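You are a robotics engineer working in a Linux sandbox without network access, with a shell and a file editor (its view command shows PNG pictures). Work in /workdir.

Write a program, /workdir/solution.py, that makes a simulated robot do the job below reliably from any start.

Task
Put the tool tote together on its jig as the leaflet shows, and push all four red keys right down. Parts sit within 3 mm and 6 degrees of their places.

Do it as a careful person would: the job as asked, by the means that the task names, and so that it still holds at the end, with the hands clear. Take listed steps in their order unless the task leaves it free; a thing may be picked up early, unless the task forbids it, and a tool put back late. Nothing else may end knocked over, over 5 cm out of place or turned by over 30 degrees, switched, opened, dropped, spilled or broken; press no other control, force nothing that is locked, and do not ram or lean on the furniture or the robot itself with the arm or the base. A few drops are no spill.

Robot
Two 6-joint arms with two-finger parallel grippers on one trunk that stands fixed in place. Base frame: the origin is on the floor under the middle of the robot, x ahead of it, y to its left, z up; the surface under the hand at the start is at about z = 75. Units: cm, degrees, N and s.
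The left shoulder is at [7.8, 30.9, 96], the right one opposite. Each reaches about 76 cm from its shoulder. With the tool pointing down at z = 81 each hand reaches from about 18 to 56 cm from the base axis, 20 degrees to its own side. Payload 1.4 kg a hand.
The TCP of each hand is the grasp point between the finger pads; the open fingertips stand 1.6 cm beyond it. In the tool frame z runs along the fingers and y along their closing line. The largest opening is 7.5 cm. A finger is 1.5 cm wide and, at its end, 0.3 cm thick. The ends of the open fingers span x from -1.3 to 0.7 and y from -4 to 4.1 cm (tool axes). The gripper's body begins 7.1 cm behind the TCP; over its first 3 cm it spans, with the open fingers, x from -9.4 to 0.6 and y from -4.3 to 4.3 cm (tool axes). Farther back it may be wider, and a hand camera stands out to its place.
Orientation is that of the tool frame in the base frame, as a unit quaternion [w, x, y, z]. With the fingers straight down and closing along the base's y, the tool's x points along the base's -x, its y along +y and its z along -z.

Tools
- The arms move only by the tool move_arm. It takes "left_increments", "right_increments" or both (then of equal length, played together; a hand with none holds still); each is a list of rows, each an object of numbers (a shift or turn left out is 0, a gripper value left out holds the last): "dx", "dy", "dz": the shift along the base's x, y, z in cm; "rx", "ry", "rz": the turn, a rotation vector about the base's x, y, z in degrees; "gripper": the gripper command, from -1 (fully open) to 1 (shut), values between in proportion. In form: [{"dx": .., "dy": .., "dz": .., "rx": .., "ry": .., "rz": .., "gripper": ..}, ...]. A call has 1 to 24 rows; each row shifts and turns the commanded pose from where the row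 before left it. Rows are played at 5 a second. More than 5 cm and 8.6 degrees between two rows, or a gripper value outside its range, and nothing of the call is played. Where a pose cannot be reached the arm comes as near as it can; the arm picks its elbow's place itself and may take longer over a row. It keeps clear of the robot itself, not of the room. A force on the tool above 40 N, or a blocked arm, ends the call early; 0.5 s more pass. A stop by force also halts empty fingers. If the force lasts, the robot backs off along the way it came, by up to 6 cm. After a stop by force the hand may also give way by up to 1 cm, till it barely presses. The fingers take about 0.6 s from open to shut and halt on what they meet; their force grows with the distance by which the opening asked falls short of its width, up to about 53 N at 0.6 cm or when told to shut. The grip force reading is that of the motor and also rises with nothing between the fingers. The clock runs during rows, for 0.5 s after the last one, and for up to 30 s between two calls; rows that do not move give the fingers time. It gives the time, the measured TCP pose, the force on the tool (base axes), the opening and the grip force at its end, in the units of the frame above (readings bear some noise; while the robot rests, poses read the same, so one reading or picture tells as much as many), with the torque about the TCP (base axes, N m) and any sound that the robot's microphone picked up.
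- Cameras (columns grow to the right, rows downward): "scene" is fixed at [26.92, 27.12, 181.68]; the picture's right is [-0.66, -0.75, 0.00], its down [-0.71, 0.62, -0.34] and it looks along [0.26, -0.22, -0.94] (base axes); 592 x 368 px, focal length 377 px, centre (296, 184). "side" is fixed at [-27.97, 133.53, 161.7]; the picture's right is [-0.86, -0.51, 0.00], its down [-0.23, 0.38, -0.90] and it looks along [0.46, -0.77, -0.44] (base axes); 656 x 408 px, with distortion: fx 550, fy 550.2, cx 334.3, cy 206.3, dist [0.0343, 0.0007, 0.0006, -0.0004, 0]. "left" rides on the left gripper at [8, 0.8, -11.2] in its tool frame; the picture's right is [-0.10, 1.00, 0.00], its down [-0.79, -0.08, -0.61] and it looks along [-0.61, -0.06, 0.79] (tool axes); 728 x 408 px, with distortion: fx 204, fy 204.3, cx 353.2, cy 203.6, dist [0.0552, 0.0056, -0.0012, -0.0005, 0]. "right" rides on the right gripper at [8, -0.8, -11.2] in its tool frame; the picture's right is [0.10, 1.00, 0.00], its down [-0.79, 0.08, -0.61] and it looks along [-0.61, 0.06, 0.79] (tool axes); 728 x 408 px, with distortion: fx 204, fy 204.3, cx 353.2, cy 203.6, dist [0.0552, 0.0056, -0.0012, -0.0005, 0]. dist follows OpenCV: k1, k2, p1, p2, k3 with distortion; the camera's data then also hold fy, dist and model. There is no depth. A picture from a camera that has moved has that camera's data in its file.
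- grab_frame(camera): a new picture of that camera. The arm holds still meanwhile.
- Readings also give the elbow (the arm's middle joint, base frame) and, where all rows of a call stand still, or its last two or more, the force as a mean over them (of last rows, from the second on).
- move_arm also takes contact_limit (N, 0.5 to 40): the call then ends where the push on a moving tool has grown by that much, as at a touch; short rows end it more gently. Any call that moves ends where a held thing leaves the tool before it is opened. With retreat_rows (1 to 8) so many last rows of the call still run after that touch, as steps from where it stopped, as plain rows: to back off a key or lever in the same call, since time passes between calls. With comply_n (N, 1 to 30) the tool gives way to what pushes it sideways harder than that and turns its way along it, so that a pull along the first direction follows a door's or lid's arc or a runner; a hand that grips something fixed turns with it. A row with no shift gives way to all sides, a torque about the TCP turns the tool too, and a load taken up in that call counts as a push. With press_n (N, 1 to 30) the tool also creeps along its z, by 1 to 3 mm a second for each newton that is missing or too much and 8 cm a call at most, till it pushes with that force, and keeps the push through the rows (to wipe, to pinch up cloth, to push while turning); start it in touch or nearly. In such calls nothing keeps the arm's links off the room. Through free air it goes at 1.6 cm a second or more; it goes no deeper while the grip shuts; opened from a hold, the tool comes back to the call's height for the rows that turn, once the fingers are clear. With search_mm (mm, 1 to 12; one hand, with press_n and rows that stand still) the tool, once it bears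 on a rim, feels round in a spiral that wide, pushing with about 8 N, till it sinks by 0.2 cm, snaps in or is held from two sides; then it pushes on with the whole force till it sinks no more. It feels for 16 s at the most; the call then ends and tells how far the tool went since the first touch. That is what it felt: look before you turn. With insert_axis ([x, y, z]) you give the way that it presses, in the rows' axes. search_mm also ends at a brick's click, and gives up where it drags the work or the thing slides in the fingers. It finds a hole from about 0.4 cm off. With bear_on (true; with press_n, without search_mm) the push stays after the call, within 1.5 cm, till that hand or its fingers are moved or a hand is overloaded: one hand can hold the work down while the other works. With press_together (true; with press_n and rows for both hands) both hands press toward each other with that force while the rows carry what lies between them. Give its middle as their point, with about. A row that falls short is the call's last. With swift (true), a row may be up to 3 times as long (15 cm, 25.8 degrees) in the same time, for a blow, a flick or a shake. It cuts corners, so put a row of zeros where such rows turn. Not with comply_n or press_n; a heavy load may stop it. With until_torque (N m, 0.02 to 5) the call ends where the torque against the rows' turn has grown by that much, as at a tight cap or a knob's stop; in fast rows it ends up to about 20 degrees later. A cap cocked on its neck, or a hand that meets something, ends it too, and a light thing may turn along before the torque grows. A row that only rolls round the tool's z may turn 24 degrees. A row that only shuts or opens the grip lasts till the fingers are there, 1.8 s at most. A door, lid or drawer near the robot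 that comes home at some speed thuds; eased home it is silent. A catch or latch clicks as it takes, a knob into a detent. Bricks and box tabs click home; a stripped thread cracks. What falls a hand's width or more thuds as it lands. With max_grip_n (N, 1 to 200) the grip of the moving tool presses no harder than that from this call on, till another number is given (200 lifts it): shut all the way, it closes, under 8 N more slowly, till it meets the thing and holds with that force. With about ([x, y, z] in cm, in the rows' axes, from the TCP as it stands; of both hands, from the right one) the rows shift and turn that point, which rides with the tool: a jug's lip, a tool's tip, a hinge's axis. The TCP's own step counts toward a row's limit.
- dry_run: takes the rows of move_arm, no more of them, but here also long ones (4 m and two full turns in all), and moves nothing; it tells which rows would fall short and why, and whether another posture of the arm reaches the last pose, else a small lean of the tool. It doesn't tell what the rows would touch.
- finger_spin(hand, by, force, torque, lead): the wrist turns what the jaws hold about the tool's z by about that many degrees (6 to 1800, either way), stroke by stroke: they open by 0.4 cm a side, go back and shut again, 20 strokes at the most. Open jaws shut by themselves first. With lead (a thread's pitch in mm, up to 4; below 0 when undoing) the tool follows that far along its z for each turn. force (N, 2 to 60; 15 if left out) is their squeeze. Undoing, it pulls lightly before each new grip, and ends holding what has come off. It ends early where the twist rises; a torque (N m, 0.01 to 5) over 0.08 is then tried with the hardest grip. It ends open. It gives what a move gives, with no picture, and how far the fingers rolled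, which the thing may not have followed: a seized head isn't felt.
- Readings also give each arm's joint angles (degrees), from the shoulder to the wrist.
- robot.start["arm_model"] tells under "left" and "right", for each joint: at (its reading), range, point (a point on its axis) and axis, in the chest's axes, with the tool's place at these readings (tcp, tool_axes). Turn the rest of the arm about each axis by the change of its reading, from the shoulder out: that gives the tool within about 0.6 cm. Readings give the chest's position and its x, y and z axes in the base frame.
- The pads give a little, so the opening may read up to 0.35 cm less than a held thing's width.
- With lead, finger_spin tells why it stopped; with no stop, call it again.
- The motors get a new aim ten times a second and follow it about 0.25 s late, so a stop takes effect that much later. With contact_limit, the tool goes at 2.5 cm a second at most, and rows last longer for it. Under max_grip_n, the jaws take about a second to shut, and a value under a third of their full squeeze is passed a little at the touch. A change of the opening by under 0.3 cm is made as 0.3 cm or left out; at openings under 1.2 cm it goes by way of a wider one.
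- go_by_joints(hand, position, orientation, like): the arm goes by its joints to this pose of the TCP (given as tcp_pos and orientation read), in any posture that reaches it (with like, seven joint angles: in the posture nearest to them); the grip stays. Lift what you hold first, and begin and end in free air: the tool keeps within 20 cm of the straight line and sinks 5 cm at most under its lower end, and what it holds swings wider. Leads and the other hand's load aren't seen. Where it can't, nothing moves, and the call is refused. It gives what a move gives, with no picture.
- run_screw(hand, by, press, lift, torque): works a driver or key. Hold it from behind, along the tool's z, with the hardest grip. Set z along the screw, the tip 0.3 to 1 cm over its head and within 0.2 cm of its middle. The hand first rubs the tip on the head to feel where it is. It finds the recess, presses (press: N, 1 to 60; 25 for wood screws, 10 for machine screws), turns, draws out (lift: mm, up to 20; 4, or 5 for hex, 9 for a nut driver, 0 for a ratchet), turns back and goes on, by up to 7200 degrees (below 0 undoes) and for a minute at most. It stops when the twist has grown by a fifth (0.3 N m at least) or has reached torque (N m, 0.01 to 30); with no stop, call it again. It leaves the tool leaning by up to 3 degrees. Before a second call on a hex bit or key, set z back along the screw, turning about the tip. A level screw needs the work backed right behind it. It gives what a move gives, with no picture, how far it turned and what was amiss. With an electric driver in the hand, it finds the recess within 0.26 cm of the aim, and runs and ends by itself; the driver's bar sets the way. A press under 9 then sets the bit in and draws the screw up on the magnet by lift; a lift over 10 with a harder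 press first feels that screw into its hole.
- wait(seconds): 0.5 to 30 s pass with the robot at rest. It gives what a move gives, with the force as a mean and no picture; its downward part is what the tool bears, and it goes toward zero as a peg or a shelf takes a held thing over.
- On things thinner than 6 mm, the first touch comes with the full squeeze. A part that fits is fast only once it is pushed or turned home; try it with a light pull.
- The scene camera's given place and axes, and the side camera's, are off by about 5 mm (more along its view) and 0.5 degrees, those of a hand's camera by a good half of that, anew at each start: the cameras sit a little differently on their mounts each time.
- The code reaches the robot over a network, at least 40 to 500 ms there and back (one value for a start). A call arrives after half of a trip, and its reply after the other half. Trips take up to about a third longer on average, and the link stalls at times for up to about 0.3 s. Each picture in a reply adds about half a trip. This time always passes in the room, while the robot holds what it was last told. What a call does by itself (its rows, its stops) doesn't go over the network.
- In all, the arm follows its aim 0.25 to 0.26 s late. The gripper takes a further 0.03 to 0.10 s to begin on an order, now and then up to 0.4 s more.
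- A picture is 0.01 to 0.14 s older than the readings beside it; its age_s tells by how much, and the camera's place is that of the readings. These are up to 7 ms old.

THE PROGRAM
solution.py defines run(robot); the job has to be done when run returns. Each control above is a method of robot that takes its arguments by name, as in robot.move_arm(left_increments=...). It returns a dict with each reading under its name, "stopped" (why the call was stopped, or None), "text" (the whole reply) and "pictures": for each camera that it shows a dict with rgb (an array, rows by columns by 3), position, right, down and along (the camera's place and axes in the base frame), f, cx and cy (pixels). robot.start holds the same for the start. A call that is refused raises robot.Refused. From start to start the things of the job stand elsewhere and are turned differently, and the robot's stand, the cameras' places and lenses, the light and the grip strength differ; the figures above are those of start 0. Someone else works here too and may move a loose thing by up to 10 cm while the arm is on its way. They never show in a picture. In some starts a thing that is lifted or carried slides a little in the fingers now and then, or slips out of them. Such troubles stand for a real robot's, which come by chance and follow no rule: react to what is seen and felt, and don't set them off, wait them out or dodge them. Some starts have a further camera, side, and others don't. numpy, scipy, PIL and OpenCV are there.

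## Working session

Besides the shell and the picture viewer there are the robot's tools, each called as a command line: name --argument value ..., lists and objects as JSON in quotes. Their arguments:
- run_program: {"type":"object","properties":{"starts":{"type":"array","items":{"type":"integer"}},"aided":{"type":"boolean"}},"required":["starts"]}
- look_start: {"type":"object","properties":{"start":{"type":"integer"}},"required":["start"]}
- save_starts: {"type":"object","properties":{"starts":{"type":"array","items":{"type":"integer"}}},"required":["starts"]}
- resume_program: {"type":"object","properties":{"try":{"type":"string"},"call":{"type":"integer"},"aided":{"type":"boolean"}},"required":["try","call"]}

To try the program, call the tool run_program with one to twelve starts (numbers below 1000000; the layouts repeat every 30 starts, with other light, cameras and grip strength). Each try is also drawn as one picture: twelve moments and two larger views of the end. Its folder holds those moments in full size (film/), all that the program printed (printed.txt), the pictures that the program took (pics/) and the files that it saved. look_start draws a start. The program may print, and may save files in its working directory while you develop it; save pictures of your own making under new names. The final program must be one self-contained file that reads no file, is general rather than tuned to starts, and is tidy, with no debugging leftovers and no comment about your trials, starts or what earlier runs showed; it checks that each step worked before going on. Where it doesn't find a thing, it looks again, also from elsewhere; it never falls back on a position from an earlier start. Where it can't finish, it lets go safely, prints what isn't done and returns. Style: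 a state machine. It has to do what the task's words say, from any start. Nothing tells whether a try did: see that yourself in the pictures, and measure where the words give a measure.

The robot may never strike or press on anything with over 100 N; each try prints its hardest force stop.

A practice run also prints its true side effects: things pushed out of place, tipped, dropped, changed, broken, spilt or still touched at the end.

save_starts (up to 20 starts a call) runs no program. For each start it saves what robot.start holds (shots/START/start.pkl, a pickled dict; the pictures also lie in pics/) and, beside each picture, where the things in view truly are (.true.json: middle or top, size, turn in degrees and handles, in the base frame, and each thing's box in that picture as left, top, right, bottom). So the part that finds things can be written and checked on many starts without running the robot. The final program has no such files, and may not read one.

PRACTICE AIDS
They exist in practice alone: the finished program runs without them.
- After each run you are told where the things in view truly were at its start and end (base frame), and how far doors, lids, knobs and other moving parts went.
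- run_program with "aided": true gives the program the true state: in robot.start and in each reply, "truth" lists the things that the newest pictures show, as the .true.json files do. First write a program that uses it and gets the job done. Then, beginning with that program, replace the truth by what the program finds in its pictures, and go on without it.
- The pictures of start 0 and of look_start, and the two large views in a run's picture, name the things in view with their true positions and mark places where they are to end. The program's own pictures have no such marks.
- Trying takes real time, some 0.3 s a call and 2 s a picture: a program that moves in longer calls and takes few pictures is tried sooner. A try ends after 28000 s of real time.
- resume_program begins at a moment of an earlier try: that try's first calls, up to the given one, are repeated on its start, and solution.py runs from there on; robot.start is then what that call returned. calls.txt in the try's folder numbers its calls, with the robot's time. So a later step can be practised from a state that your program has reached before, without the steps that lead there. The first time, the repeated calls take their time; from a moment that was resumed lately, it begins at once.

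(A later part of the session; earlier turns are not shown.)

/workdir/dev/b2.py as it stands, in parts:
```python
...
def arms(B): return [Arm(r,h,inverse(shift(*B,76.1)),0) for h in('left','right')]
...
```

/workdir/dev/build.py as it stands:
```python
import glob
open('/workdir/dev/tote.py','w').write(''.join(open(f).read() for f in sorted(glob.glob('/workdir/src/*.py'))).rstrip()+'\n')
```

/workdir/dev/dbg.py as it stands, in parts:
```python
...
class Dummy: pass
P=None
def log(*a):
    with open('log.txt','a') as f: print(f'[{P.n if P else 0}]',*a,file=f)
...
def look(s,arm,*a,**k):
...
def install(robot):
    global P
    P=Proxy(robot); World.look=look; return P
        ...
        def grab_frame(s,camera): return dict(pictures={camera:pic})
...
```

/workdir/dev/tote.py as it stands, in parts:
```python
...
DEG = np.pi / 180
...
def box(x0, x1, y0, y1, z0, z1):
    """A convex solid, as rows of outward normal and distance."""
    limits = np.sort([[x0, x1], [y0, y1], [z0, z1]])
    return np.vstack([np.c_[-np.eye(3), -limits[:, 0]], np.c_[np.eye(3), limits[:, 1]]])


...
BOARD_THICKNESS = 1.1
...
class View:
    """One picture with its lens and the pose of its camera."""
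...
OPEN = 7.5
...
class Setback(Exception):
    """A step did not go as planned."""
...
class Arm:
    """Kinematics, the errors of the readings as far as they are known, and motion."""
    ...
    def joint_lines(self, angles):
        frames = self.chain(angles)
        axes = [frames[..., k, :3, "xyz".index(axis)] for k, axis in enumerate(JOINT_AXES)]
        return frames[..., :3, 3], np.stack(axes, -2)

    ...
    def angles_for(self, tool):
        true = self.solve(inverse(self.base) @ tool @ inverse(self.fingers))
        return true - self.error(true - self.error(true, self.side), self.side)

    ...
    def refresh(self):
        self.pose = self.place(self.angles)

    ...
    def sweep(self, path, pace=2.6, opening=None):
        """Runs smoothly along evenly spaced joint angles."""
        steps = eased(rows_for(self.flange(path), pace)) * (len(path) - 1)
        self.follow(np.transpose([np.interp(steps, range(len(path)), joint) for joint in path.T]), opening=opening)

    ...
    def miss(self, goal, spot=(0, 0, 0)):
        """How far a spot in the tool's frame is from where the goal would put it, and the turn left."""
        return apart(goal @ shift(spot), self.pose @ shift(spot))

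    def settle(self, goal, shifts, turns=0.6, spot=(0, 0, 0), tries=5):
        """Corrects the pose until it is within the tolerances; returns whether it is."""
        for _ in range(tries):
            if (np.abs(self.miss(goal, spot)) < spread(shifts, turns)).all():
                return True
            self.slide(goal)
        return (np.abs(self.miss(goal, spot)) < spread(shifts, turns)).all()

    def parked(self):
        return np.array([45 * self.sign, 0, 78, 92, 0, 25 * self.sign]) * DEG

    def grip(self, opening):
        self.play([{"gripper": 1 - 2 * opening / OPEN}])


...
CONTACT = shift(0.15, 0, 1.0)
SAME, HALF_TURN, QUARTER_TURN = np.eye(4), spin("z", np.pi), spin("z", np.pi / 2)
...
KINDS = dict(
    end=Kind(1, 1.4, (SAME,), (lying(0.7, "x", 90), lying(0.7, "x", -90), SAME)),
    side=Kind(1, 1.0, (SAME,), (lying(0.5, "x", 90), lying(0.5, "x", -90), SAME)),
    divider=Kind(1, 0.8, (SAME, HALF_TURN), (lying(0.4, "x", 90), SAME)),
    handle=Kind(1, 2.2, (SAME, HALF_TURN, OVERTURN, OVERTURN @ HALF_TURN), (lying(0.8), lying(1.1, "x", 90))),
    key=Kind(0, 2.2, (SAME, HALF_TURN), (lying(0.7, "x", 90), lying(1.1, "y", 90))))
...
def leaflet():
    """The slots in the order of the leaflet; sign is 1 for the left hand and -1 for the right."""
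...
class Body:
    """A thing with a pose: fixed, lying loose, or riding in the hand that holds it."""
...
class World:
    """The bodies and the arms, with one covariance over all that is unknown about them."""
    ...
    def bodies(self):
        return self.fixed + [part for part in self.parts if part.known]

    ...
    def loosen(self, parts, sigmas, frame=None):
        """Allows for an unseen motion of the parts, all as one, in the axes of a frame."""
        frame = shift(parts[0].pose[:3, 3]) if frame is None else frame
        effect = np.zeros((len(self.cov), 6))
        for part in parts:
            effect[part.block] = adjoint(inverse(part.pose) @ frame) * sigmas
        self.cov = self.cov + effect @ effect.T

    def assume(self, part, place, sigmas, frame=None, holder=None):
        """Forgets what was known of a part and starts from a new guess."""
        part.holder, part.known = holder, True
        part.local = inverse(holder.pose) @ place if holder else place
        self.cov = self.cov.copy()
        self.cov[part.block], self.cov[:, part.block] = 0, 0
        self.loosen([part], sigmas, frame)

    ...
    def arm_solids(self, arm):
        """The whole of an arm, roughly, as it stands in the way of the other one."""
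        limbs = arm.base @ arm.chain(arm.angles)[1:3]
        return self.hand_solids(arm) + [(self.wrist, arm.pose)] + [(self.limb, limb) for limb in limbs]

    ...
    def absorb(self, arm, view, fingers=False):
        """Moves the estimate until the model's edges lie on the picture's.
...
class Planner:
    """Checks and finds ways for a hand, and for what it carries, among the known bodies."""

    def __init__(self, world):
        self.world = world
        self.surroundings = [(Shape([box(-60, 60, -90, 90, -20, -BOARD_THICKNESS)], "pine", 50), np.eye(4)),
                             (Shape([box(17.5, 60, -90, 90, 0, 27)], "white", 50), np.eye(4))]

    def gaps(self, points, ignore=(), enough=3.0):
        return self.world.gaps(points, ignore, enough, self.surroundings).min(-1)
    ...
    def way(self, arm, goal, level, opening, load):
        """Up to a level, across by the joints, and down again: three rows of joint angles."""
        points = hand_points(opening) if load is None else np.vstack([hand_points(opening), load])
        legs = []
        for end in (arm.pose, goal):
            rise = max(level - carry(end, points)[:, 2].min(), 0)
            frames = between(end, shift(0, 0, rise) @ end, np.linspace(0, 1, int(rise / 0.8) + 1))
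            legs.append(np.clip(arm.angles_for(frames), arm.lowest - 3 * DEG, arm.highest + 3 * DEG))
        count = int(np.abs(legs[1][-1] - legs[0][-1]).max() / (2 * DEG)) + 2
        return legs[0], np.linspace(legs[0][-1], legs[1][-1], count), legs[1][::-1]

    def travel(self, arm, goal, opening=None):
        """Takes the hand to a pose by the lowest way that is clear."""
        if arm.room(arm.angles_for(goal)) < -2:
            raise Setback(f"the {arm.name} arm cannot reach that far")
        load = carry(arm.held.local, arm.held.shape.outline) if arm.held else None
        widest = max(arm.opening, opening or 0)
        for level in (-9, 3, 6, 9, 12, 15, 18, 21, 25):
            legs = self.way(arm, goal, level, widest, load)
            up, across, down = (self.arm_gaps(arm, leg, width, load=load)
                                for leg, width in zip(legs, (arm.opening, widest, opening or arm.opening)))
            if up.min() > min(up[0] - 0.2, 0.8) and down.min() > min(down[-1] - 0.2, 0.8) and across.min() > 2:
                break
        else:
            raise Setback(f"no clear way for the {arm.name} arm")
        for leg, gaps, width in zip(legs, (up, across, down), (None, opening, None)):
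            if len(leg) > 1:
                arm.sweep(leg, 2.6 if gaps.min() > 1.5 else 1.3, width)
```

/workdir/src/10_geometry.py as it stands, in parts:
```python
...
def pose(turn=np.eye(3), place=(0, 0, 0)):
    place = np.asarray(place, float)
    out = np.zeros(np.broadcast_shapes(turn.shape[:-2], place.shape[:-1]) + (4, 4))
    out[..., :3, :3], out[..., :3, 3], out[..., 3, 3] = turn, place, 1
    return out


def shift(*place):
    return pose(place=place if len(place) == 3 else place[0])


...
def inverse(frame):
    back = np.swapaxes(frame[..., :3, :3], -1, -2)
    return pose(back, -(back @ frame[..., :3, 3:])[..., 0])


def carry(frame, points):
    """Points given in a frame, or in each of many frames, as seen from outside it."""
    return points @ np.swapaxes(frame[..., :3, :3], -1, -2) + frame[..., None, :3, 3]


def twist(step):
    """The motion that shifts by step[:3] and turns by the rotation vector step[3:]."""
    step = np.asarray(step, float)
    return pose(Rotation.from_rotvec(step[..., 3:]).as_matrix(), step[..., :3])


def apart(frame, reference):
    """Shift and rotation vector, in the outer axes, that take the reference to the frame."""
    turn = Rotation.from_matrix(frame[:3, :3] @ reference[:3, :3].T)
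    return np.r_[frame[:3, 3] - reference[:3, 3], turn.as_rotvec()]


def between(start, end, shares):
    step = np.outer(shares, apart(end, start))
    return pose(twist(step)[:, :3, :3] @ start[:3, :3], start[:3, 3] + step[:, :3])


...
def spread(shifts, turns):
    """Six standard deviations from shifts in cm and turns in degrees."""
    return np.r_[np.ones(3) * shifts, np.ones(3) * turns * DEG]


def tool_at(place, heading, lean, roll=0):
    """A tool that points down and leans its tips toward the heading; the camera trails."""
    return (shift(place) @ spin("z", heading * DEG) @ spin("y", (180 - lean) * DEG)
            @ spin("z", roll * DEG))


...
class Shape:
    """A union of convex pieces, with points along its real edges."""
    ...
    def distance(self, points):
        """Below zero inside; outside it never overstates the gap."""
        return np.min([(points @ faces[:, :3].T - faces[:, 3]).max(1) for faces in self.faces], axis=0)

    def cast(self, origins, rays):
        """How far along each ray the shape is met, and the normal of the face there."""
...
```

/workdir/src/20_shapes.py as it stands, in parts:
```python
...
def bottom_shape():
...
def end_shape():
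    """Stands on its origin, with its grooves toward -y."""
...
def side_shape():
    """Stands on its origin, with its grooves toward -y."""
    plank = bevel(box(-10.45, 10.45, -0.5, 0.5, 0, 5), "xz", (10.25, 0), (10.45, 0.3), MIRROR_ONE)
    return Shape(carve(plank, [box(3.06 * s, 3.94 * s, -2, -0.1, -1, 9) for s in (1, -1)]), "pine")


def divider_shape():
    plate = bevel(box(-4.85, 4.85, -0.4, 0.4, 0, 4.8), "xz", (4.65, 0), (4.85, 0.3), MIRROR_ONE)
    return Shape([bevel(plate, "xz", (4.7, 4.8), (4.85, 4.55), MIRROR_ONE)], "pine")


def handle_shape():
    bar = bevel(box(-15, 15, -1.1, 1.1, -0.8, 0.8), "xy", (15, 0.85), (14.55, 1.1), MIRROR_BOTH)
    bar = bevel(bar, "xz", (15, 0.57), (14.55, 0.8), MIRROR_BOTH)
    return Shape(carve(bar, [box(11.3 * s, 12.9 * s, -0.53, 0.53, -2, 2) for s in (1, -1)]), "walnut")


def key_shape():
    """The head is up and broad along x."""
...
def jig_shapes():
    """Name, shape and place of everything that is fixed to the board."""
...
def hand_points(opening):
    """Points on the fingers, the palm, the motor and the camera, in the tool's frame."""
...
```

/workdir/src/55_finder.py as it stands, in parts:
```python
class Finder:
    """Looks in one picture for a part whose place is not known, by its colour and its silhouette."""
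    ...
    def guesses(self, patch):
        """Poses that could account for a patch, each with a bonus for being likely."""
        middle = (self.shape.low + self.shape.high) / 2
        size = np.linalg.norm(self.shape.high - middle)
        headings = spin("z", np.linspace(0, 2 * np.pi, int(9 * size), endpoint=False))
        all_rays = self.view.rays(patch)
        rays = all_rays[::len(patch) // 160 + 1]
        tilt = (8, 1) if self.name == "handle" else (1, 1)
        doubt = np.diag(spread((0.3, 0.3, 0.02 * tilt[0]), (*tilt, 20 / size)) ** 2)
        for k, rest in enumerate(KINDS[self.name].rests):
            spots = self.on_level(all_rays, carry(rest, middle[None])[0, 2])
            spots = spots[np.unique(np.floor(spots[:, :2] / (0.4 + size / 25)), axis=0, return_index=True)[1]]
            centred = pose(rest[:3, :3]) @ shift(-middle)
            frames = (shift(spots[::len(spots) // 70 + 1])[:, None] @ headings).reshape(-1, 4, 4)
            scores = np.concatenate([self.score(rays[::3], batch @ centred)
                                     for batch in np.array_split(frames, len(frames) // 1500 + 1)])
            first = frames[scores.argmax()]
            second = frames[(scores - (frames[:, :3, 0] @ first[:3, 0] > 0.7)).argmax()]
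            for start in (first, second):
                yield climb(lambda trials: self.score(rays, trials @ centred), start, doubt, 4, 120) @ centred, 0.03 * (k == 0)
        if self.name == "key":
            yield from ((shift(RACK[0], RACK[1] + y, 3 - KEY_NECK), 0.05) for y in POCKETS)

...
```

```bash
cd /workdir && sed -i 's/tilt = (8, 1) if self.name/tilt = (8, 3) if self.name/' src/55_finder.py && cat > src/60_plan.py <<'E'

# ---------------------------------------------------------------- keeping clear of things

class Grasp(NamedTuple):
    """A way to take a part: the turn under which it is seen, the tool's pose on it, and the opening."""
    merit: float
    arm: Arm
    part: Body
    turn: np.ndarray
    hold: np.ndarray
    opening: float


def backed_off(tool, distance):
    """The tool drawn back, half along its fingers and half upward."""
    back = Z - 0.7 * tool[:3, 2]
    return shift(np.multiply.outer(distance, back / np.linalg.norm(back))) @ tool


class Planner:
    """Checks and finds ways for a hand, and for what it carries, among the known bodies."""

    def __init__(self, world):
        self.world = world
        self.surroundings = [(Shape([box(-60, 60, -90, 90, -20, -BOARD_THICKNESS)], "pine", 50), SAME),
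                             (Shape([box(17.5, 60, -90, 90, 0, 27)], "white", 50), SAME)]

    def arm_gaps(self, arm, angles, opening, ignore=(), load=None):
        """The least gap of the hand, its load and the forearm in each posture; the board may come nearer."""
        world, other = self.world, self.world.other(arm)
        points = hand_points(opening) if load is None else np.vstack([hand_points(opening), load])
        points = carry(arm.place(angles), points)
        joints = carry(arm.base, arm.joint_lines(angles)[0])
        limbs = np.concatenate([np.linspace(joints[..., k, :], joints[..., k + 1, :], 5, axis=-2) for k in (2, 3)], -2)
        more = self.surroundings + world.arm_solids(other) + ([other.held.solid] if other.held else [])
        ignore = [*ignore, world.fixed[0]]
        return np.min([world.gaps(points, ignore, 3.0, more).min(-1), points[..., 2].min(-1) + 0.6,
                       world.gaps(limbs, ignore, 8.0, more).min(-1) - 5], axis=0)

    def way(self, arm, goal, level, opening, load):
        """Up to a level, across by the joints, and down again: three rows of joint angles."""
        points = hand_points(opening) if load is None else np.vstack([hand_points(opening), load])
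        legs = []
        for end in (arm.pose, goal):
            rise = max(level - carry(end, points)[:, 2].min(), 0)
            frames = between(end, shift(0, 0, rise) @ end, np.linspace(0, 1, int(rise / 0.8) + 1))
            legs.append(np.clip(arm.angles_for(frames), arm.lowest - 3 * DEG, arm.highest + 3 * DEG))
        count = int(np.abs(legs[1][-1] - legs[0][-1]).max() / (2 * DEG)) + 2
        return legs[0], np.linspace(legs[0][-1], legs[1][-1], count), legs[1][::-1]

    def travel(self, arm, goal, opening=None):
        """Takes the hand to a pose by the lowest way that is clear."""
        if arm.room(arm.angles_for(goal)) < -3:
            raise Setback(f"the {arm.name} arm cannot reach that far")
        load = carry(arm.held.local, arm.held.shape.outline) if arm.held else None
        widest = max(arm.opening, opening or 0)
        for level in (-9, 3, 6, 9, 12, 15, 18, 21, 25):
            legs = self.way(arm, goal, level, widest, load)
            across = self.arm_gaps(arm, legs[1], widest, load=load)
            if across.min() < 1.8:
                continue
            up = self.arm_gaps(arm, legs[0], arm.opening, load=load)
            down = self.arm_gaps(arm, legs[2], opening or arm.opening, load=load)
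            if up.min() > min(up[0] - 0.2, 0.8) and down.min() > min(down[-1] - 0.2, 0.8):
                break
        else:
            raise Setback(f"no clear way for the {arm.name} arm")
        for leg, gaps, width in zip(legs, (up, across, down), (None, opening, None)):
            if len(leg) > 1:
                arm.sweep(leg, 2.6 if gaps.min() > 1.5 else 1.3, width)

    def vantage(self, arm, spots, toward, distance):
        """A pose from which the camera sees the spots, as nearly as it can from the given side."""
        tools = np.array([tool_at((0, 0, 0), heading, lean)
                          for heading in range(-90, 91, 15) for lean in range(-12, 61, 12)])
        sights = np.array([(across, -up, 1) for across in (-0.5, 0, 0.5) for up in (0.1, 0.35, 0.6)])
        sights /= np.linalg.norm(sights, axis=1, keepdims=True)
        cameras = tools @ arm.mount
        lines = sights @ np.swapaxes(cameras[:, :3, :3], 1, 2)
        tools = (shift(spots.mean(0) - distance * lines - cameras[:, None, :3, 3]) @ tools[:, None]).reshape(-1, 4, 4)
        angles = arm.angles_for(tools)
        costs = (np.arccos(np.clip(-lines @ toward / np.linalg.norm(toward), -1, 1)) + 1 - sights[:, 2]).ravel()
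        costs += 0.1 * np.linalg.norm(angles - arm.angles, axis=1)
        order = [k for k in np.argsort(costs) if arm.room(angles[k]) > 3]
        solids = [body.solid for body in self.world.bodies] + self.world.arm_solids(self.world.other(arm))
        best = 0.0, None
        for k in order[:150]:
            eye = (tools[k] @ arm.mount)[:3, 3]
            far = np.linalg.norm(spots - eye, axis=1)
            seen = (cast(solids, eye, (spots - eye) / far[:, None])[0] > far - 0.3).mean() - 0.25 * costs[k] + 1
            if seen > best[0] and self.arm_gaps(arm, angles[k], OPEN) > 2.2:
                best = seen, tools[k]
            if best[0] > 2 - 0.25 * costs[k] - 0.02:
                break
        return best[1]

    def approach(self, part, hold):
        """How far the hand must back off from a hold to be clear of the part."""
        distances = np.arange(2, 9, 0.5)
        tips = carry(inverse(part.pose) @ backed_off(part.pose @ hold, distances), hand_points(0.0)[:40])
        clear = part.shape.distance(tips.reshape(-1, 3)).reshape(len(distances), -1).min(1) > 0.9
        return distances[np.argmax(clear)]

    def merit(self, arm, tools, opening, ignore):
        """From 0 to 1 by how easily the hand gets to these poses; below 0 if it does not."""
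        angles = arm.angles_for(tools)
        room = (arm.room(angles).min() + 2) / 10
        return room if room < 0 else min(room, (self.arm_gaps(arm, angles, opening, ignore).min() - 0.1) / 0.6, 1)

    def grasps(self, arm, part, holds, place=None):
        """The ways to take a part where it is, or at another place, with one of the holds; the best first."""
        kind, found = KINDS[part.name], []
        for (rank, hold), turn in itertools.product(enumerate(holds), kind.turns):
            tool = (part.pose if place is None else place) @ turn @ hold
            if tool[2, 2] > -0.4:
                continue
            for slack, loss in ((2.2, 0), (1.4, 0.1), (0.8, 0.3)):
                merit = self.merit(arm, backed_off(tool, np.array([0, 1, 2, 3.5])), kind.width + slack, [part])
                if merit > 0:
                    found.append(Grasp(merit - loss - 0.05 * rank, arm, part, turn, hold, kind.width + slack))
                if merit > 0.85:
                    break
        return sorted(found, key=lambda grasp: -grasp.merit)
E
cat > src/70_skills.py <<'E'

# ---------------------------------------------------------------- looking, taking and putting down

SLIP = spread((0.1, 0.01, 0.1), (0.3, 1.5, 0.4))
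NUDGED = spread((0.25, 0.25, 0.03), (0.7, 0.7, 4))
JUST_FOUND = spread((0.4, 0.4, 0.15), (4, 4, 6))


def centre_of(part):
    return part.pose @ shift((part.shape.low + part.shape.high) / 2)


def upright_at(part):
    return shift(centre_of(part)[:3, 3])


class Handling:
    """Single actions of the hands, each checked by the cameras."""

    def __init__(self, world):
        self.world, self.planner = world, Planner(world)

    def park(self, arm):
        if np.abs(arm.angles - arm.parked()).max() > 5 * DEG:
            self.planner.travel(arm, arm.place(arm.parked()))

    def go(self, arm, goal, opening=None):
        """Travels with one arm, once the other is out of the way."""
        self.park(self.world.other(arm))
        self.planner.travel(arm, goal, opening)

    def find(self, arm, view, part, near=None):
        part.known = False
        place = Finder(self.world, arm, view, part).best(near)
        if place is not None:
            self.world.assume(part, place, JUST_FOUND, shift(carry(place, part.shape.outline).mean(0)))
            view.fit, view.shares = self.world.absorb(arm, view)
        return part.known

    def observe(self, arm, fingers=False):
        """Looks, forgets loose parts that are gone from their places, and finds lost ones."""
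        view = self.world.look(arm, fingers)
        if view.fit < 0.3:
            return view
        for part in self.world.parts[1:]:
            if part.known and not part.holder and not part.slot:
                presence = self.world.presence(arm, view, part)
                part.known = presence is None or presence > 0.35 or (view.shares[part] or 0) > 0.5
        for part in self.world.parts[1:]:
            if not part.known and not self.find(arm, view, part):
                continue
        return view

    def inspect(self, arm, part):
        """Looks closely at a loose part from above, and works out anew how it lies."""
        middle = centre_of(part)[:3, 3]
        spots = carry(part.pose, part.shape.outline)
        spots = spots[spots[:, 2] > middle[2]]
        tool = self.planner.vantage(arm, spots[::len(spots) // 12 + 1], Z, 15 + 0.25 * np.ptp(spots, axis=0).max())
        if tool is None:
            return
        self.go(arm, tool, OPEN)
        part.known = False
        view = self.world.look(arm)
        if not self.find(arm, view, part, middle):
            raise Setback(f"a {part.name} is no longer where it was")

    def confirm(self, arm, part):
        """Makes sure that a part still is where the hand is going."""
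        before = part.pose
        self.world.loosen([part], NUDGED, upright_at(part))
        view = self.observe(arm)
        if not part.known or np.abs(apart(part.pose, before) / spread(1.0, 20)).max() > 1:
            raise Setback(f"a {part.name} is no longer where it was")
        return view

    def pick(self, grasp):
        _, arm, part, turn, hold, opening = grasp
        self.world.assume(part, part.pose @ turn, spread(0.1, 1), upright_at(part))
        self.go(arm, backed_off(part.pose @ hold, self.planner.approach(part, hold)), opening)
        self.confirm(arm, part)
        arm.settle(backed_off(part.pose @ hold, self.planner.approach(part, hold)), 0.2, 1.5, tries=2)
        arm.slide(part.pose @ hold, 0.8)
        self.confirm(arm, part)
        arm.settle(part.pose @ hold, 0.1, 1.0, CONTACT[:3, 3], 3)
        arm.grip(0)
        if abs(arm.opening - KINDS[part.name].width + 0.1) > 0.3:
            arm.grip(opening)
            arm.slide(backed_off(arm.pose, 4))
            raise Setback(f"the fingers did not close on the {part.name}")
        self.seize(arm, part)
        arm.slide(shift(0, 0, 2.2) @ arm.pose, 0.6)
        self.watch(arm)

    def seize(self, arm, part):
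        """The pads have centred and squared the part between them."""
        local = inverse(arm.pose @ CONTACT) @ part.pose
        axis = local[:3, KINDS[part.name].across]
        local = twist(np.r_[0, 0, 0, np.cross(axis, Y) * np.sign(axis[1])]) @ local
        local[1, 3] = 0
        self.world.assume(part, arm.pose @ CONTACT @ local, spread((0.15, 0.04, 0.15), (0.7, 2, 1)), arm.pose @ CONTACT, arm)
        arm.held = part

    def watch(self, arm, observer=None):
        """Measures how the part sits in the fingers."""
        part = arm.held
        if arm.opening < KINDS[part.name].width - 0.5:
            arm.held, part.holder, part.known = None, None, False
            raise Setback(f"the {part.name} slipped out of the fingers")
        self.world.loosen([part], SLIP, arm.pose @ CONTACT)
        view = self.observe(arm)
        if observer:
            self.observe(observer)
        return view

    def offset(self, arm, goal, spot=(0, 0, 0)):
        """What is left to go for a spot of the held part: shift and turn."""
        return apart(goal @ shift(spot), arm.held.pose @ shift(spot))

    def move(self, arm, goal, pace=0.8, touching=False):
        arm.slide(goal @ inverse(arm.held.local), pace, touching)

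    def bring(self, arm, goal, shifts, turns=0.7, spot=(0, 0, 0), observer=None):
        """Brings the held part to a pose in free air, until the pictures show it there."""
        for _ in range(3):
            local = arm.held.local
            arm.settle(goal @ inverse(local), shifts, turns, carry(local, np.array([spot]))[0])
            self.watch(arm, observer)
            if (np.abs(self.offset(arm, goal, spot)) < 1.3 * spread(shifts, turns)).all():
                return True
        return False

    def let_go(self, arm, slack=1.2):
        part = arm.held
        arm.grip(KINDS[part.name].width + slack)
        self.world.assume(part, part.pose, spread(0.15, 2), upright_at(part))
        arm.held = None
        arm.slide(backed_off(arm.pose, 4), 0.8)
E
cat > src/80_job.py <<'E'

# ---------------------------------------------------------------- the job

def kit():
    """The bottom, the parts that stand in the jig's holders, and the loose ones."""
    end, side, divider, key = end_shape(), side_shape(), divider_shape(), key_shape()
    return [Body("bottom", bottom_shape(), SAME),
            Body("end", end, shift(5, 22.2, 0)), Body("end", end, shift(5, -22.2, 0) @ HALF_TURN),
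            Body("side", side, shift(0, -30, 0)), Body("side", side, shift(0, -36, 0) @ HALF_TURN),
            Body("divider", divider, shift(5, 29, 0)), Body("divider", divider, shift(5, 34.5, 0)),
            Body("handle", handle_shape()), *(Body("key", key) for _ in range(4))]


class Job:
    """The state machine: each state is a method that returns the next one."""

    def __init__(self, robot):
        self.robot = robot
        self.world = World([Body(name, shape, shift(*place, 0)) for name, shape, place in jig_shapes()], kit())
        first = 6 * len(self.world.parts)
        self.world.arms = [Arm(robot, "left", SAME, first), Arm(robot, "right", SAME, first + len(Arm.DOUBT))]
        self.hands = Handling(self.world)
        self.planner = self.hands.planner
        self.slots, self.slot, self.grasp = leaflet(), None, None

    @property
    def arm(self):
        return self.world.arms[self.slot.sign < 0]

    def find_jig(self):
        for arm in self.world.arms:
            arm.sweep(np.linspace(arm.angles, arm.parked(), 5))
        base, match = self.world.find_jig(View(self.robot.grab_frame(camera="scene")["pictures"]["scene"]))
        for arm in self.world.arms:
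            arm.base = base
            arm.refresh()
        for part in self.world.parts[:7]:
            self.world.loosen([part], spread((0.15, 0.06, 0.01), (0.3, 0.1, 0.4)))
        return self.survey

    def survey(self):
        left, right = self.world.arms
        for arm, place, heading, lean in ((right, (-9, -26, 19), 0, 10), (right, (-9, -12, 18), 20, 15),
                                          (left, (-9, 15, 19), -15, 12), (left, (-9, 35, 19), 0, 10)):
            self.hands.go(arm, tool_at(place, heading, lean))
            self.world.look(arm, fingers=True)
        self.hands.observe(left)
        for place, heading, lean in (((-4, 26, 19), -50, 14), ((-7, 19, 18), 0, 10)):
            self.hands.go(left, tool_at(place, heading, lean))
            self.hands.observe(left)
        return self.next_slot

    def next_slot(self):
        self.slot = next((slot for slot in self.slots if slot.part is None), None)
        return self.fetch if self.slot else None

    def fetch(self):
        slot, arm = self.slot, self.arm
        holds = [hold for hold in slot.holds if self.planner.merit(arm, slot.way @ hold, 0.0, self.world.parts) > 0]
        parts = [part for part in self.world.parts if part.name == slot.kind and part.known and not part.slot]
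        grasps = [grasp for part in parts for grasp in self.planner.grasps(arm, part, holds)[:1]]
        self.grasp = max(grasps, key=lambda grasp: grasp.merit)
        self.hands.pick(self.grasp)
        return self.carry_over

    def carry_over(self):
        self.hands.go(self.arm, self.slot.way[0] @ inverse(self.arm.held.local))
        self.hands.watch(self.arm)
        return getattr(self, "fit_" + self.slot.kind)

    def fit_end(self):
        hands, arm, goal, s = self.hands, self.arm, self.slot.goal, self.slot.sign
        mortise = (0, 0, 3.1)
        hands.bring(arm, shift(0, 5.6 * s, 0.4) @ goal, 0.15, 1, mortise)
        hands.bring(arm, shift(0, 5.3 * s, 0.04) @ goal, (0.08, 0.15, 0.06), 0.7, mortise)
        hands.move(arm, shift(0, 4 * s, 0.02) @ goal, 0.4, True)
        hands.watch(arm)
        hands.move(arm, shift(0, -0.2 * s, 0.02) @ goal, 0.6, True)
        hands.watch(arm)
        return self.release

    def release(self):
        part = self.arm.held
        self.hands.let_go(self.arm)
        part.slot, self.slot.part = self.slot, part
        self.hands.observe(self.arm)
        return self.next_slot
E
cat >> dev/dbg.py <<'E'

# ---- job harness
def fmt(T):
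    r=Rotation.from_matrix(T[:3,:3]).as_rotvec()/DEG
    return '(%.2f %.2f %.2f)'%tuple(T[:3,3])
def d6(d): return '(%.2f %.2f %.2f | %.1f %.1f %.1f)'%tuple(d/spread(1,1))
NAMES={'tote end':'end','tote side':'side','tote divider':'divider','tote handle':'handle','tenon key':'key','tote bottom':'bottom'}
def versus(part):
    if not P.truth or not hasattr(P,'B'): return ''
    c=centre_of(part)[:3,3]; ts=[t for t in P.truth if NAMES.get(t['name'])==part.name]
    if not ts: return ''
    t=min(ts,key=lambda t:np.linalg.norm(np.array(t['centre'])-P.B-c)); p=np.array(t['centre'])-P.B
    return 'true(%.1f %.1f %.1f y%.0f t%.0f) est-true(%.2f %.2f %.2f)'%(*p,t['yaw'],t['tilt'],*(c-p))
def trace(cls,name,after):
    f=getattr(cls,name)
    def g(s,*a,**k):
        r=f(s,*a,**k); after(s,r,*a,**k); return r
    setattr(cls,name,g)
def traces():
    def slide(s,r,goal,pace=0,touching=False): log(' slide',s.name[0],'T' if touching else '','to',fmt(goal),'miss',d6(s.miss(goal)),'F',s.force.round(0))
    trace(Arm,'slide',slide)
    trace(Arm,'grip',lambda s,r,o:log(' grip',s.name[0],o,'->',s.opening))
    trace(Planner,'travel',lambda s,r,arm,goal,o=None:log(' travel',arm.name[0],fmt(goal),'miss',d6(arm.miss(goal)),'room %.0f'%arm.room(arm.angles)))
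    def watch(s,r,arm,o=None):
        p=arm.held; G=P.job.grasp; J=P.job
        log(' watch',p.name,'at',d6(apart(p.pose,J.slot.goal)),'inhand',d6(apart(inverse(CONTACT)@p.local@G.hold@CONTACT,SAME)),versus(p))
    trace(Handling,'watch',watch)
    trace(Handling,'confirm',lambda s,r,arm,p:log(' confirm',p.name,fmt(p.pose),versus(p)))
    trace(Handling,'find',lambda s,r,arm,v,p,near=None:r and log(' find',p.name,fmt(p.pose),p.pose[2,:3],'yaw %.0f'%np.degrees(np.arctan2(*(-p.pose[1::-1,2] if p.name=='key' else p.pose[1::-1,0]))),versus(p)))
def drive(robot,resume=None,stop=None):
    import traceback
    rb=install(robot); traces(); os.makedirs('C',exist_ok=True)
    if resume:
        import glob
        job,name,rb.n,B=pickle.load(open(glob.glob(f'/workdir/runs/{resume[0]}*/C/{resume[1]:04d}*.pkl')[0],'rb')); job.robot=rb
        if B is not None: rb.B=B
        for a in job.world.arms: a.robot=rb
        fresh=leaflet()
        for a,b in zip(job.slots,fresh): a.way,a.holds,a.goal=b.way,b.holds,b.goal
        state=getattr(job,name)
    else:
        job=Job(rb); state=job.find_jig
        e=[t for t in rb.truth or [] if t['name']=='tote end']
        if len({tuple(t['centre']) for t in e})==2: rb.B=np.array([e[0]['centre'][0]-5,np.mean(list({t['centre'][1] for t in e})),76.1])
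    rb.job=job
    try:
        while state:
            log('==',state.__name__,job.slot and job.slot.label,'t=%.0f'%rb.t)
            pickle.dump((job,state.__name__,rb.n,getattr(rb,'B',None)),open(f'C/{rb.n:04d}.pkl','wb'))
            if stop and stop(job,state.__name__): break
            state=job.step(state) if hasattr(job,'step') else state()
    except Exception: log(traceback.format_exc()); print(traceback.format_exc()[-600:])
    return job
E
cat > solution.py <<'E'
import os; os.environ['OMP_NUM_THREADS']='1'; os.environ['OPENBLAS_NUM_THREADS']='1'
import sys; sys.path.insert(0,'/workdir/dev')
from dbg import *
def run(robot):
    drive(robot,None,lambda j,s:s=='fetch' and j.slot.kind=='key')
E
python dev/build.py && python -c "
import sys; sys.path.insert(0,'dev')
import dbg"
```

```text
(no output)
```

run_program --starts '[0]' --aided true

```text
start 0: the program ran to its end; ended at 63 s after 42 calls; force stops 0; side effects: tote end1 is still touched; picture: runs/012_start0/film.png
truly, at the start (base frame, cm): tote end middle [56.5, -29.2, 83.4], turned -90.0 degrees; tote handle middle [50.5, 38.5, 76.9], turned -172.0 degrees; tote end middle [56.5, 15.2, 83.4], turned 90.0 degrees; tenon key middle [46.9, 28.2, 76.8], turned -107.0 degrees; tote side middle [51.5, -37.0, 78.6], turned 0.0 degrees; tenon key middle [45.8, 20.2, 76.8], turned 57.0 degrees; tote side middle [51.5, -43.0, 78.6], turned 180.0 degrees; tenon key middle [47.5, 14.7, 76.8], turned -30.0 degrees; tote divider middle [56.5, 22.0, 78.5], turned 0.0 degrees; tenon key middle [39.6, 7.3, 76.8], turned 135.0 degrees; tote divider middle [56.5, 27.5, 78.5], turned 0.0 degrees; tote bottom middle [51.5, -7.0, 78.7], turned -90.0 degrees; tool tote jig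 board middle [49.0, -7.0, 77.2], turned -90.0 degrees
truly, at the end (base frame, cm): tote end middle [56.5, -29.2, 83.4], turned -90.0 degrees; tote handle middle [50.5, 38.5, 76.9], turned -172.0 degrees; tote end middle [51.8, 7.4, 83.2], turned 90.0 degrees; tenon key middle [46.9, 28.2, 76.8], turned -107.0 degrees; tote side middle [51.5, -37.0, 78.6], turned 0.0 degrees; tenon key middle [45.8, 20.2, 76.8], turned 56.0 degrees; tote side middle [51.5, -43.0, 78.6], turned 180.0 degrees; tenon key middle [47.5, 14.7, 76.8], turned -30.0 degrees; tote divider middle [56.5, 22.0, 78.5], turned 0.0 degrees; tenon key middle [39.6, 7.3, 76.8], turned 134.0 degrees; tote divider middle [56.5, 27.5, 78.5], turned 0.0 degrees; tote bottom middle [51.5, -7.1, 78.7], turned -90.0 degrees; tool tote jig board middle [49.0, -7.0, 77.2], turned -90.0 degrees; tool tote leaflet middle [80.9, 15.7, 88.3], turned -96.0 degrees
 "/workdir/dev/tote.py", line 1441, in release
    self.hands.let_go(self.arm)
    ~~~~~~~~~~~~~~~~~^^^^^^^^^^
  File "/workdir/dev/tote.py", line 1357, in let_go
    arm.slide(backed_off(arm.pose, 4), 0.8)
    ~~~~~~~~~^^^^^^^^^^^^^^^^^^^^^^^^^^^^^^
  File "/workdir/dev/dbg.py", line 73, in g
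    r=f(s,*a,**k); after(s,r,*a,**k); return r
  File "/workdir/dev/tote.py", line 663, in slide
    self.follow(path, touching)
    ~~~~~~~~~~~^^^^^^^^^^^^^^^^
  File "/workdir/dev/tote.py", line 647, in follow
    raise Setback(f"the {self.name} arm was stopped")
tote.Setback: the left arm was stopped
```

```bash
cd /workdir && cat runs/012*/log.txt | cut -c1-200
```

```text
[0] == find_jig None t=0
[3] == survey None t=6
[4]  travel r (-9.00 -26.00 19.00) miss (-0.03 -0.23 -0.01 | -0.1 -0.2 -0.0) room 20
[5] look right fit 0.83 0.6s bottom:0.95 end:0.70 end:0.66 side:0.94 side:0.79
[6]  travel r (-9.00 -12.00 18.00) miss (0.11 -0.02 0.06 | -0.2 -0.1 0.0) room 28
[7] look right fit 0.77 0.6s bottom:0.89 end:0.67 end:0.67 side:0.77 side:0.52 divider:0.70
[8]  travel r (-28.24 -43.12 27.23) miss (0.21 0.04 0.09 | -0.4 -0.7 -0.1) room 5
[9]  travel l (-9.00 15.00 19.00) miss (-0.11 -0.07 -0.03 | -0.2 0.1 -0.3) room 15
[10] look left fit 0.87 0.6s bottom:0.97 end:0.75 end:0.82 side:0.92 side:0.77 divider:1.00 divider:0.88
[11]  travel l (-9.00 35.00 19.00) miss (0.13 -0.01 0.06 | -0.1 -0.1 0.4) room 22
[12] look left fit 0.88 0.5s bottom:0.94 end:0.80 end:0.79 divider:0.98 divider:0.89
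[13] look left fit 0.87 0.2s bottom:0.93 end:0.67 end:0.82 divider:0.98 divider:0.89
[13]  find handle (-3.79 44.98 1.31) [ 0.04  0.98 -0.19] yaw -171 true(-1.0 45.5 0.8 y-172 t0) est-true(-2.79 -0.52 0.51)
[13]  find key (-11.90 14.27 0.66) [-0.01  1.   -0.02] yaw 133 true(-11.9 14.3 0.7 y135 t90) est-true(-0.00 -0.03 -0.04)
[13]  find key (-5.67 27.15 0.68) [0.04 1.   0.01] yaw 55 true(-5.7 27.2 0.7 y57 t90) est-true(0.03 -0.05 -0.02)
[13]  find key (-4.55 35.21 0.68) [-0.03  1.   -0.01] yaw -105 true(-4.6 35.2 0.7 y-107 t90) est-true(0.05 0.01 -0.02)
[13]  find key (-3.96 21.65 0.68) [0.01 1.   0.04] yaw -29 true(-4.0 21.7 0.7 y-30 t90) est-true(0.04 -0.05 -0.02)
[14]  travel l (-4.00 26.00 19.00) miss (-0.02 0.09 -0.14 | 0.0 -0.1 0.0) room 17
[15] look left fit 0.86 0.3s bottom:0.81 end:0.68 divider:0.96 divider:0.92 key:0.90 key:0.93 key:0.89 key:0.89
[16]  travel l (-7.00 19.00 18.00) miss (-0.07 -0.07 0.07 | 0.2 -0.1 0.1) room 17
[17] look left fit 0.81 0.3s bottom:0.93 end:0.77 end:0.82 side:1.00 divider:0.72 divider:0.83 handle:0.23 key:0.96 key:0.77 key:0.91 key:0.85
[17] == next_slot None t=36
[17] == fetch left end t=36
[18]  travel l (1.75 22.20 17.65) miss (0.18 -0.25 0.22 | -0.3 -0.4 -0.3) room 50
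[19] look left fit 0.89 0.2s bottom:0.91 end:0.94 end:1.00 divider:0.96 divider:0.80 handle:0.32
[19]  confirm end (4.77 22.20 0.03) true(5.0 22.2 7.3 y90 t0) est-true(-0.14 0.00 0.03)
[20]  slide l  to (1.70 22.21 17.71) miss (-0.09 -0.06 -0.16 | 0.0 0.4 0.2) F [-3. -1. -0.]
[21]  slide l  to (3.64 22.20 9.95) miss (-0.04 0.07 -0.07 | 0.1 -0.1 0.1) F [-0. -0.  2.]
[22] look left fit 0.80 0.2s bottom:0.98 end:0.82 divider:0.73 divider:0.83 handle:0.16
[22]  confirm end (4.81 22.20 0.04) true(5.0 22.2 7.3 y90 t0) est-true(-0.13 0.01 0.04)
[23]  slide l  to (3.64 22.22 9.95) miss (0.09 -0.01 0.31 | -0.1 -0.3 -0.0) F [ 2. -2. -0.]
[24]  slide l  to (3.64 22.22 9.95) miss (0.12 -0.01 0.22 | -0.0 -0.4 0.0) F [ 0.  0. -2.]
[25]  slide l  to (3.64 22.22 9.95) miss (0.01 -0.02 -0.07 | 0.1 0.1 0.2) F [-0. -1. -1.]
[26]  grip l 0 -> 1.37
[27]  slide l  to (3.68 22.29 12.27) miss (0.42 -0.01 0.70 | 0.0 -1.4 -0.1) F [-4.  1. -2.]
[28] look left fit 0.80 0.3s bottom:0.95 end:0.82 divider:0.81 divider:0.84 handle:0.21
[28]  watch end at (4.23 11.53 1.43 | -0.5 1.3 -0.1) inhand (0.09 -0.02 0.04 | 0.5 -0.3 -0.0) true(4.5 22.3 8.7 y90 t2) est-true(-0.11 -0.01 0.03)
[28] == carry_over left end t=48
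[31]  travel l (-1.19 16.31 12.39) miss (-0.05 -0.16 -0.25 | -0.0 0.3 -0.0) room 58
[32] look left fit 0.86 0.3s bottom:0.93 end:0.84 end:0.86 divider:0.82 divider:0.99 handle:0.33 key:0.92
[32]  watch end at (0.12 5.67 2.74 | 0.1 -0.6 -0.1) inhand (0.09 -0.02 0.02 | 0.5 -0.5 -0.1) true(0.2 16.4 10.1 y90 t0) est-true(-0.15 -0.04 -0.06)
[32] == fit_end left end t=52
[33]  slide l  to (-1.18 16.31 10.37) miss (0.07 -0.14 -0.05 | 0.3 0.1 -0.4) F [-5.  2. -1.]
[34] look left fit 0.87 0.3s bottom:0.92 end:0.85 end:0.97 divider:0.84 divider:0.99 handle:0.32 key:1.00 key:1.00 key:0.97
[34]  watch end at (-0.10 5.74 0.54 | -0.2 0.2 0.5) inhand (0.06 -0.01 -0.05 | 0.4 -0.2 -0.1) true(0.1 16.5 7.8 y91 t0) est-true(-0.17 -0.03 0.04)
[35]  slide l  to (-1.17 16.01 9.94) miss (-0.04 0.04 -0.04 | -0.3 -0.1 0.0) F [-5.  4. -1.]
[36] look left fit 0.86 0.3s bottom:0.94 end:0.85 end:0.98 divider:0.84 divider:0.99 handle:0.30 key:1.00 key:0.99
[36]  watch end at (0.10 5.42 0.10 | 0.2 -0.3 0.1) inhand (0.08 -0.01 -0.07 | 0.5 -0.6 -0.1) true(0.2 16.1 7.3 y90 t0) est-true(-0.14 -0.00 0.10)
[37]  slide l T to (-1.13 14.70 9.92) miss (-0.09 -0.70 -0.08 | -1.4 0.1 -0.2) F [-4.  4. -1.]
[38] look left fit 0.86 0.3s bottom:0.93 end:0.85 end:0.94 divider:0.83 divider:0.99 handle:0.31 key:0.99
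[38]  watch end at (0.14 5.07 0.10 | 1.6 -0.2 0.3) inhand (0.09 -0.01 -0.08 | 0.4 -0.7 -0.1) true(0.3 15.5 7.3 y90 t2) est-true(-0.18 0.06 0.10)
[39]  slide l T to (-1.12 10.50 9.92) miss (-0.18 -3.93 -0.05 | -7.8 -0.4 -1.9) F [-3.  8. -0.]
[40] look left fit 0.84 0.3s bottom:0.92 end:0.85 end:0.92 divider:0.83 divider:0.98 handle:0.33 key:0.99
[40]  watch end at (0.08 5.52 0.25 | 8.6 0.4 1.9) inhand (0.08 -0.00 -0.12 | 0.2 -0.5 0.2) true(0.3 15.1 7.4 y92 t9) est-true(-0.14 0.02 0.07)
[40] == release left end t=60
[41]  grip l 2.5999999999999996 -> 2.66
[42] !! stopped in row 3 (left hand): the held thing left the tool; the commanded pose is now the measured one ["left joints allow a turn about the tool's z of: [150.0, -90.0]", 'stopped in row 3 (lef
[42] Traceback (most recent call last):
  File "/workdir/dev/dbg.py", line 107, in drive
    state=job.step(state) if hasattr(job,'step') else state()
                                                      ~~~~~^^
  File "/workdir/dev/tote.py", line 1441, in release
    self.hands.let_go(self.arm)
    ~~~~~~~~~~~~~~~~~^^^^^^^^^^
  File "/workdir/dev/tote.py", line 1357, in let_go
    arm.slide(backed_off(arm.pose, 4), 0.8)
    ~~~~~~~~~^^^^^^^^^^^^^^^^^^^^^^^^^^^^^^
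  File "/workdir/dev/dbg.py", line 73, in g
    r=f(s,*a,**k); after(s,r,*a,**k); return r
  File "/workdir/dev/tote.py", line 663, in slide
    self.follow(path, touching)
    ~~~~~~~~~~~^^^^^^^^^^^^^^^^
  File "/workdir/dev/tote.py", line 647, in follow
    raise Setback(f"the {self.name} arm was stopped")
tote.Setback: the left arm was stopped
```

```bash
cd /workdir && OMP_NUM_THREADS=1 python dev/ov.py 012 15 19 22 36 38 40
```

```text
(no output)
```

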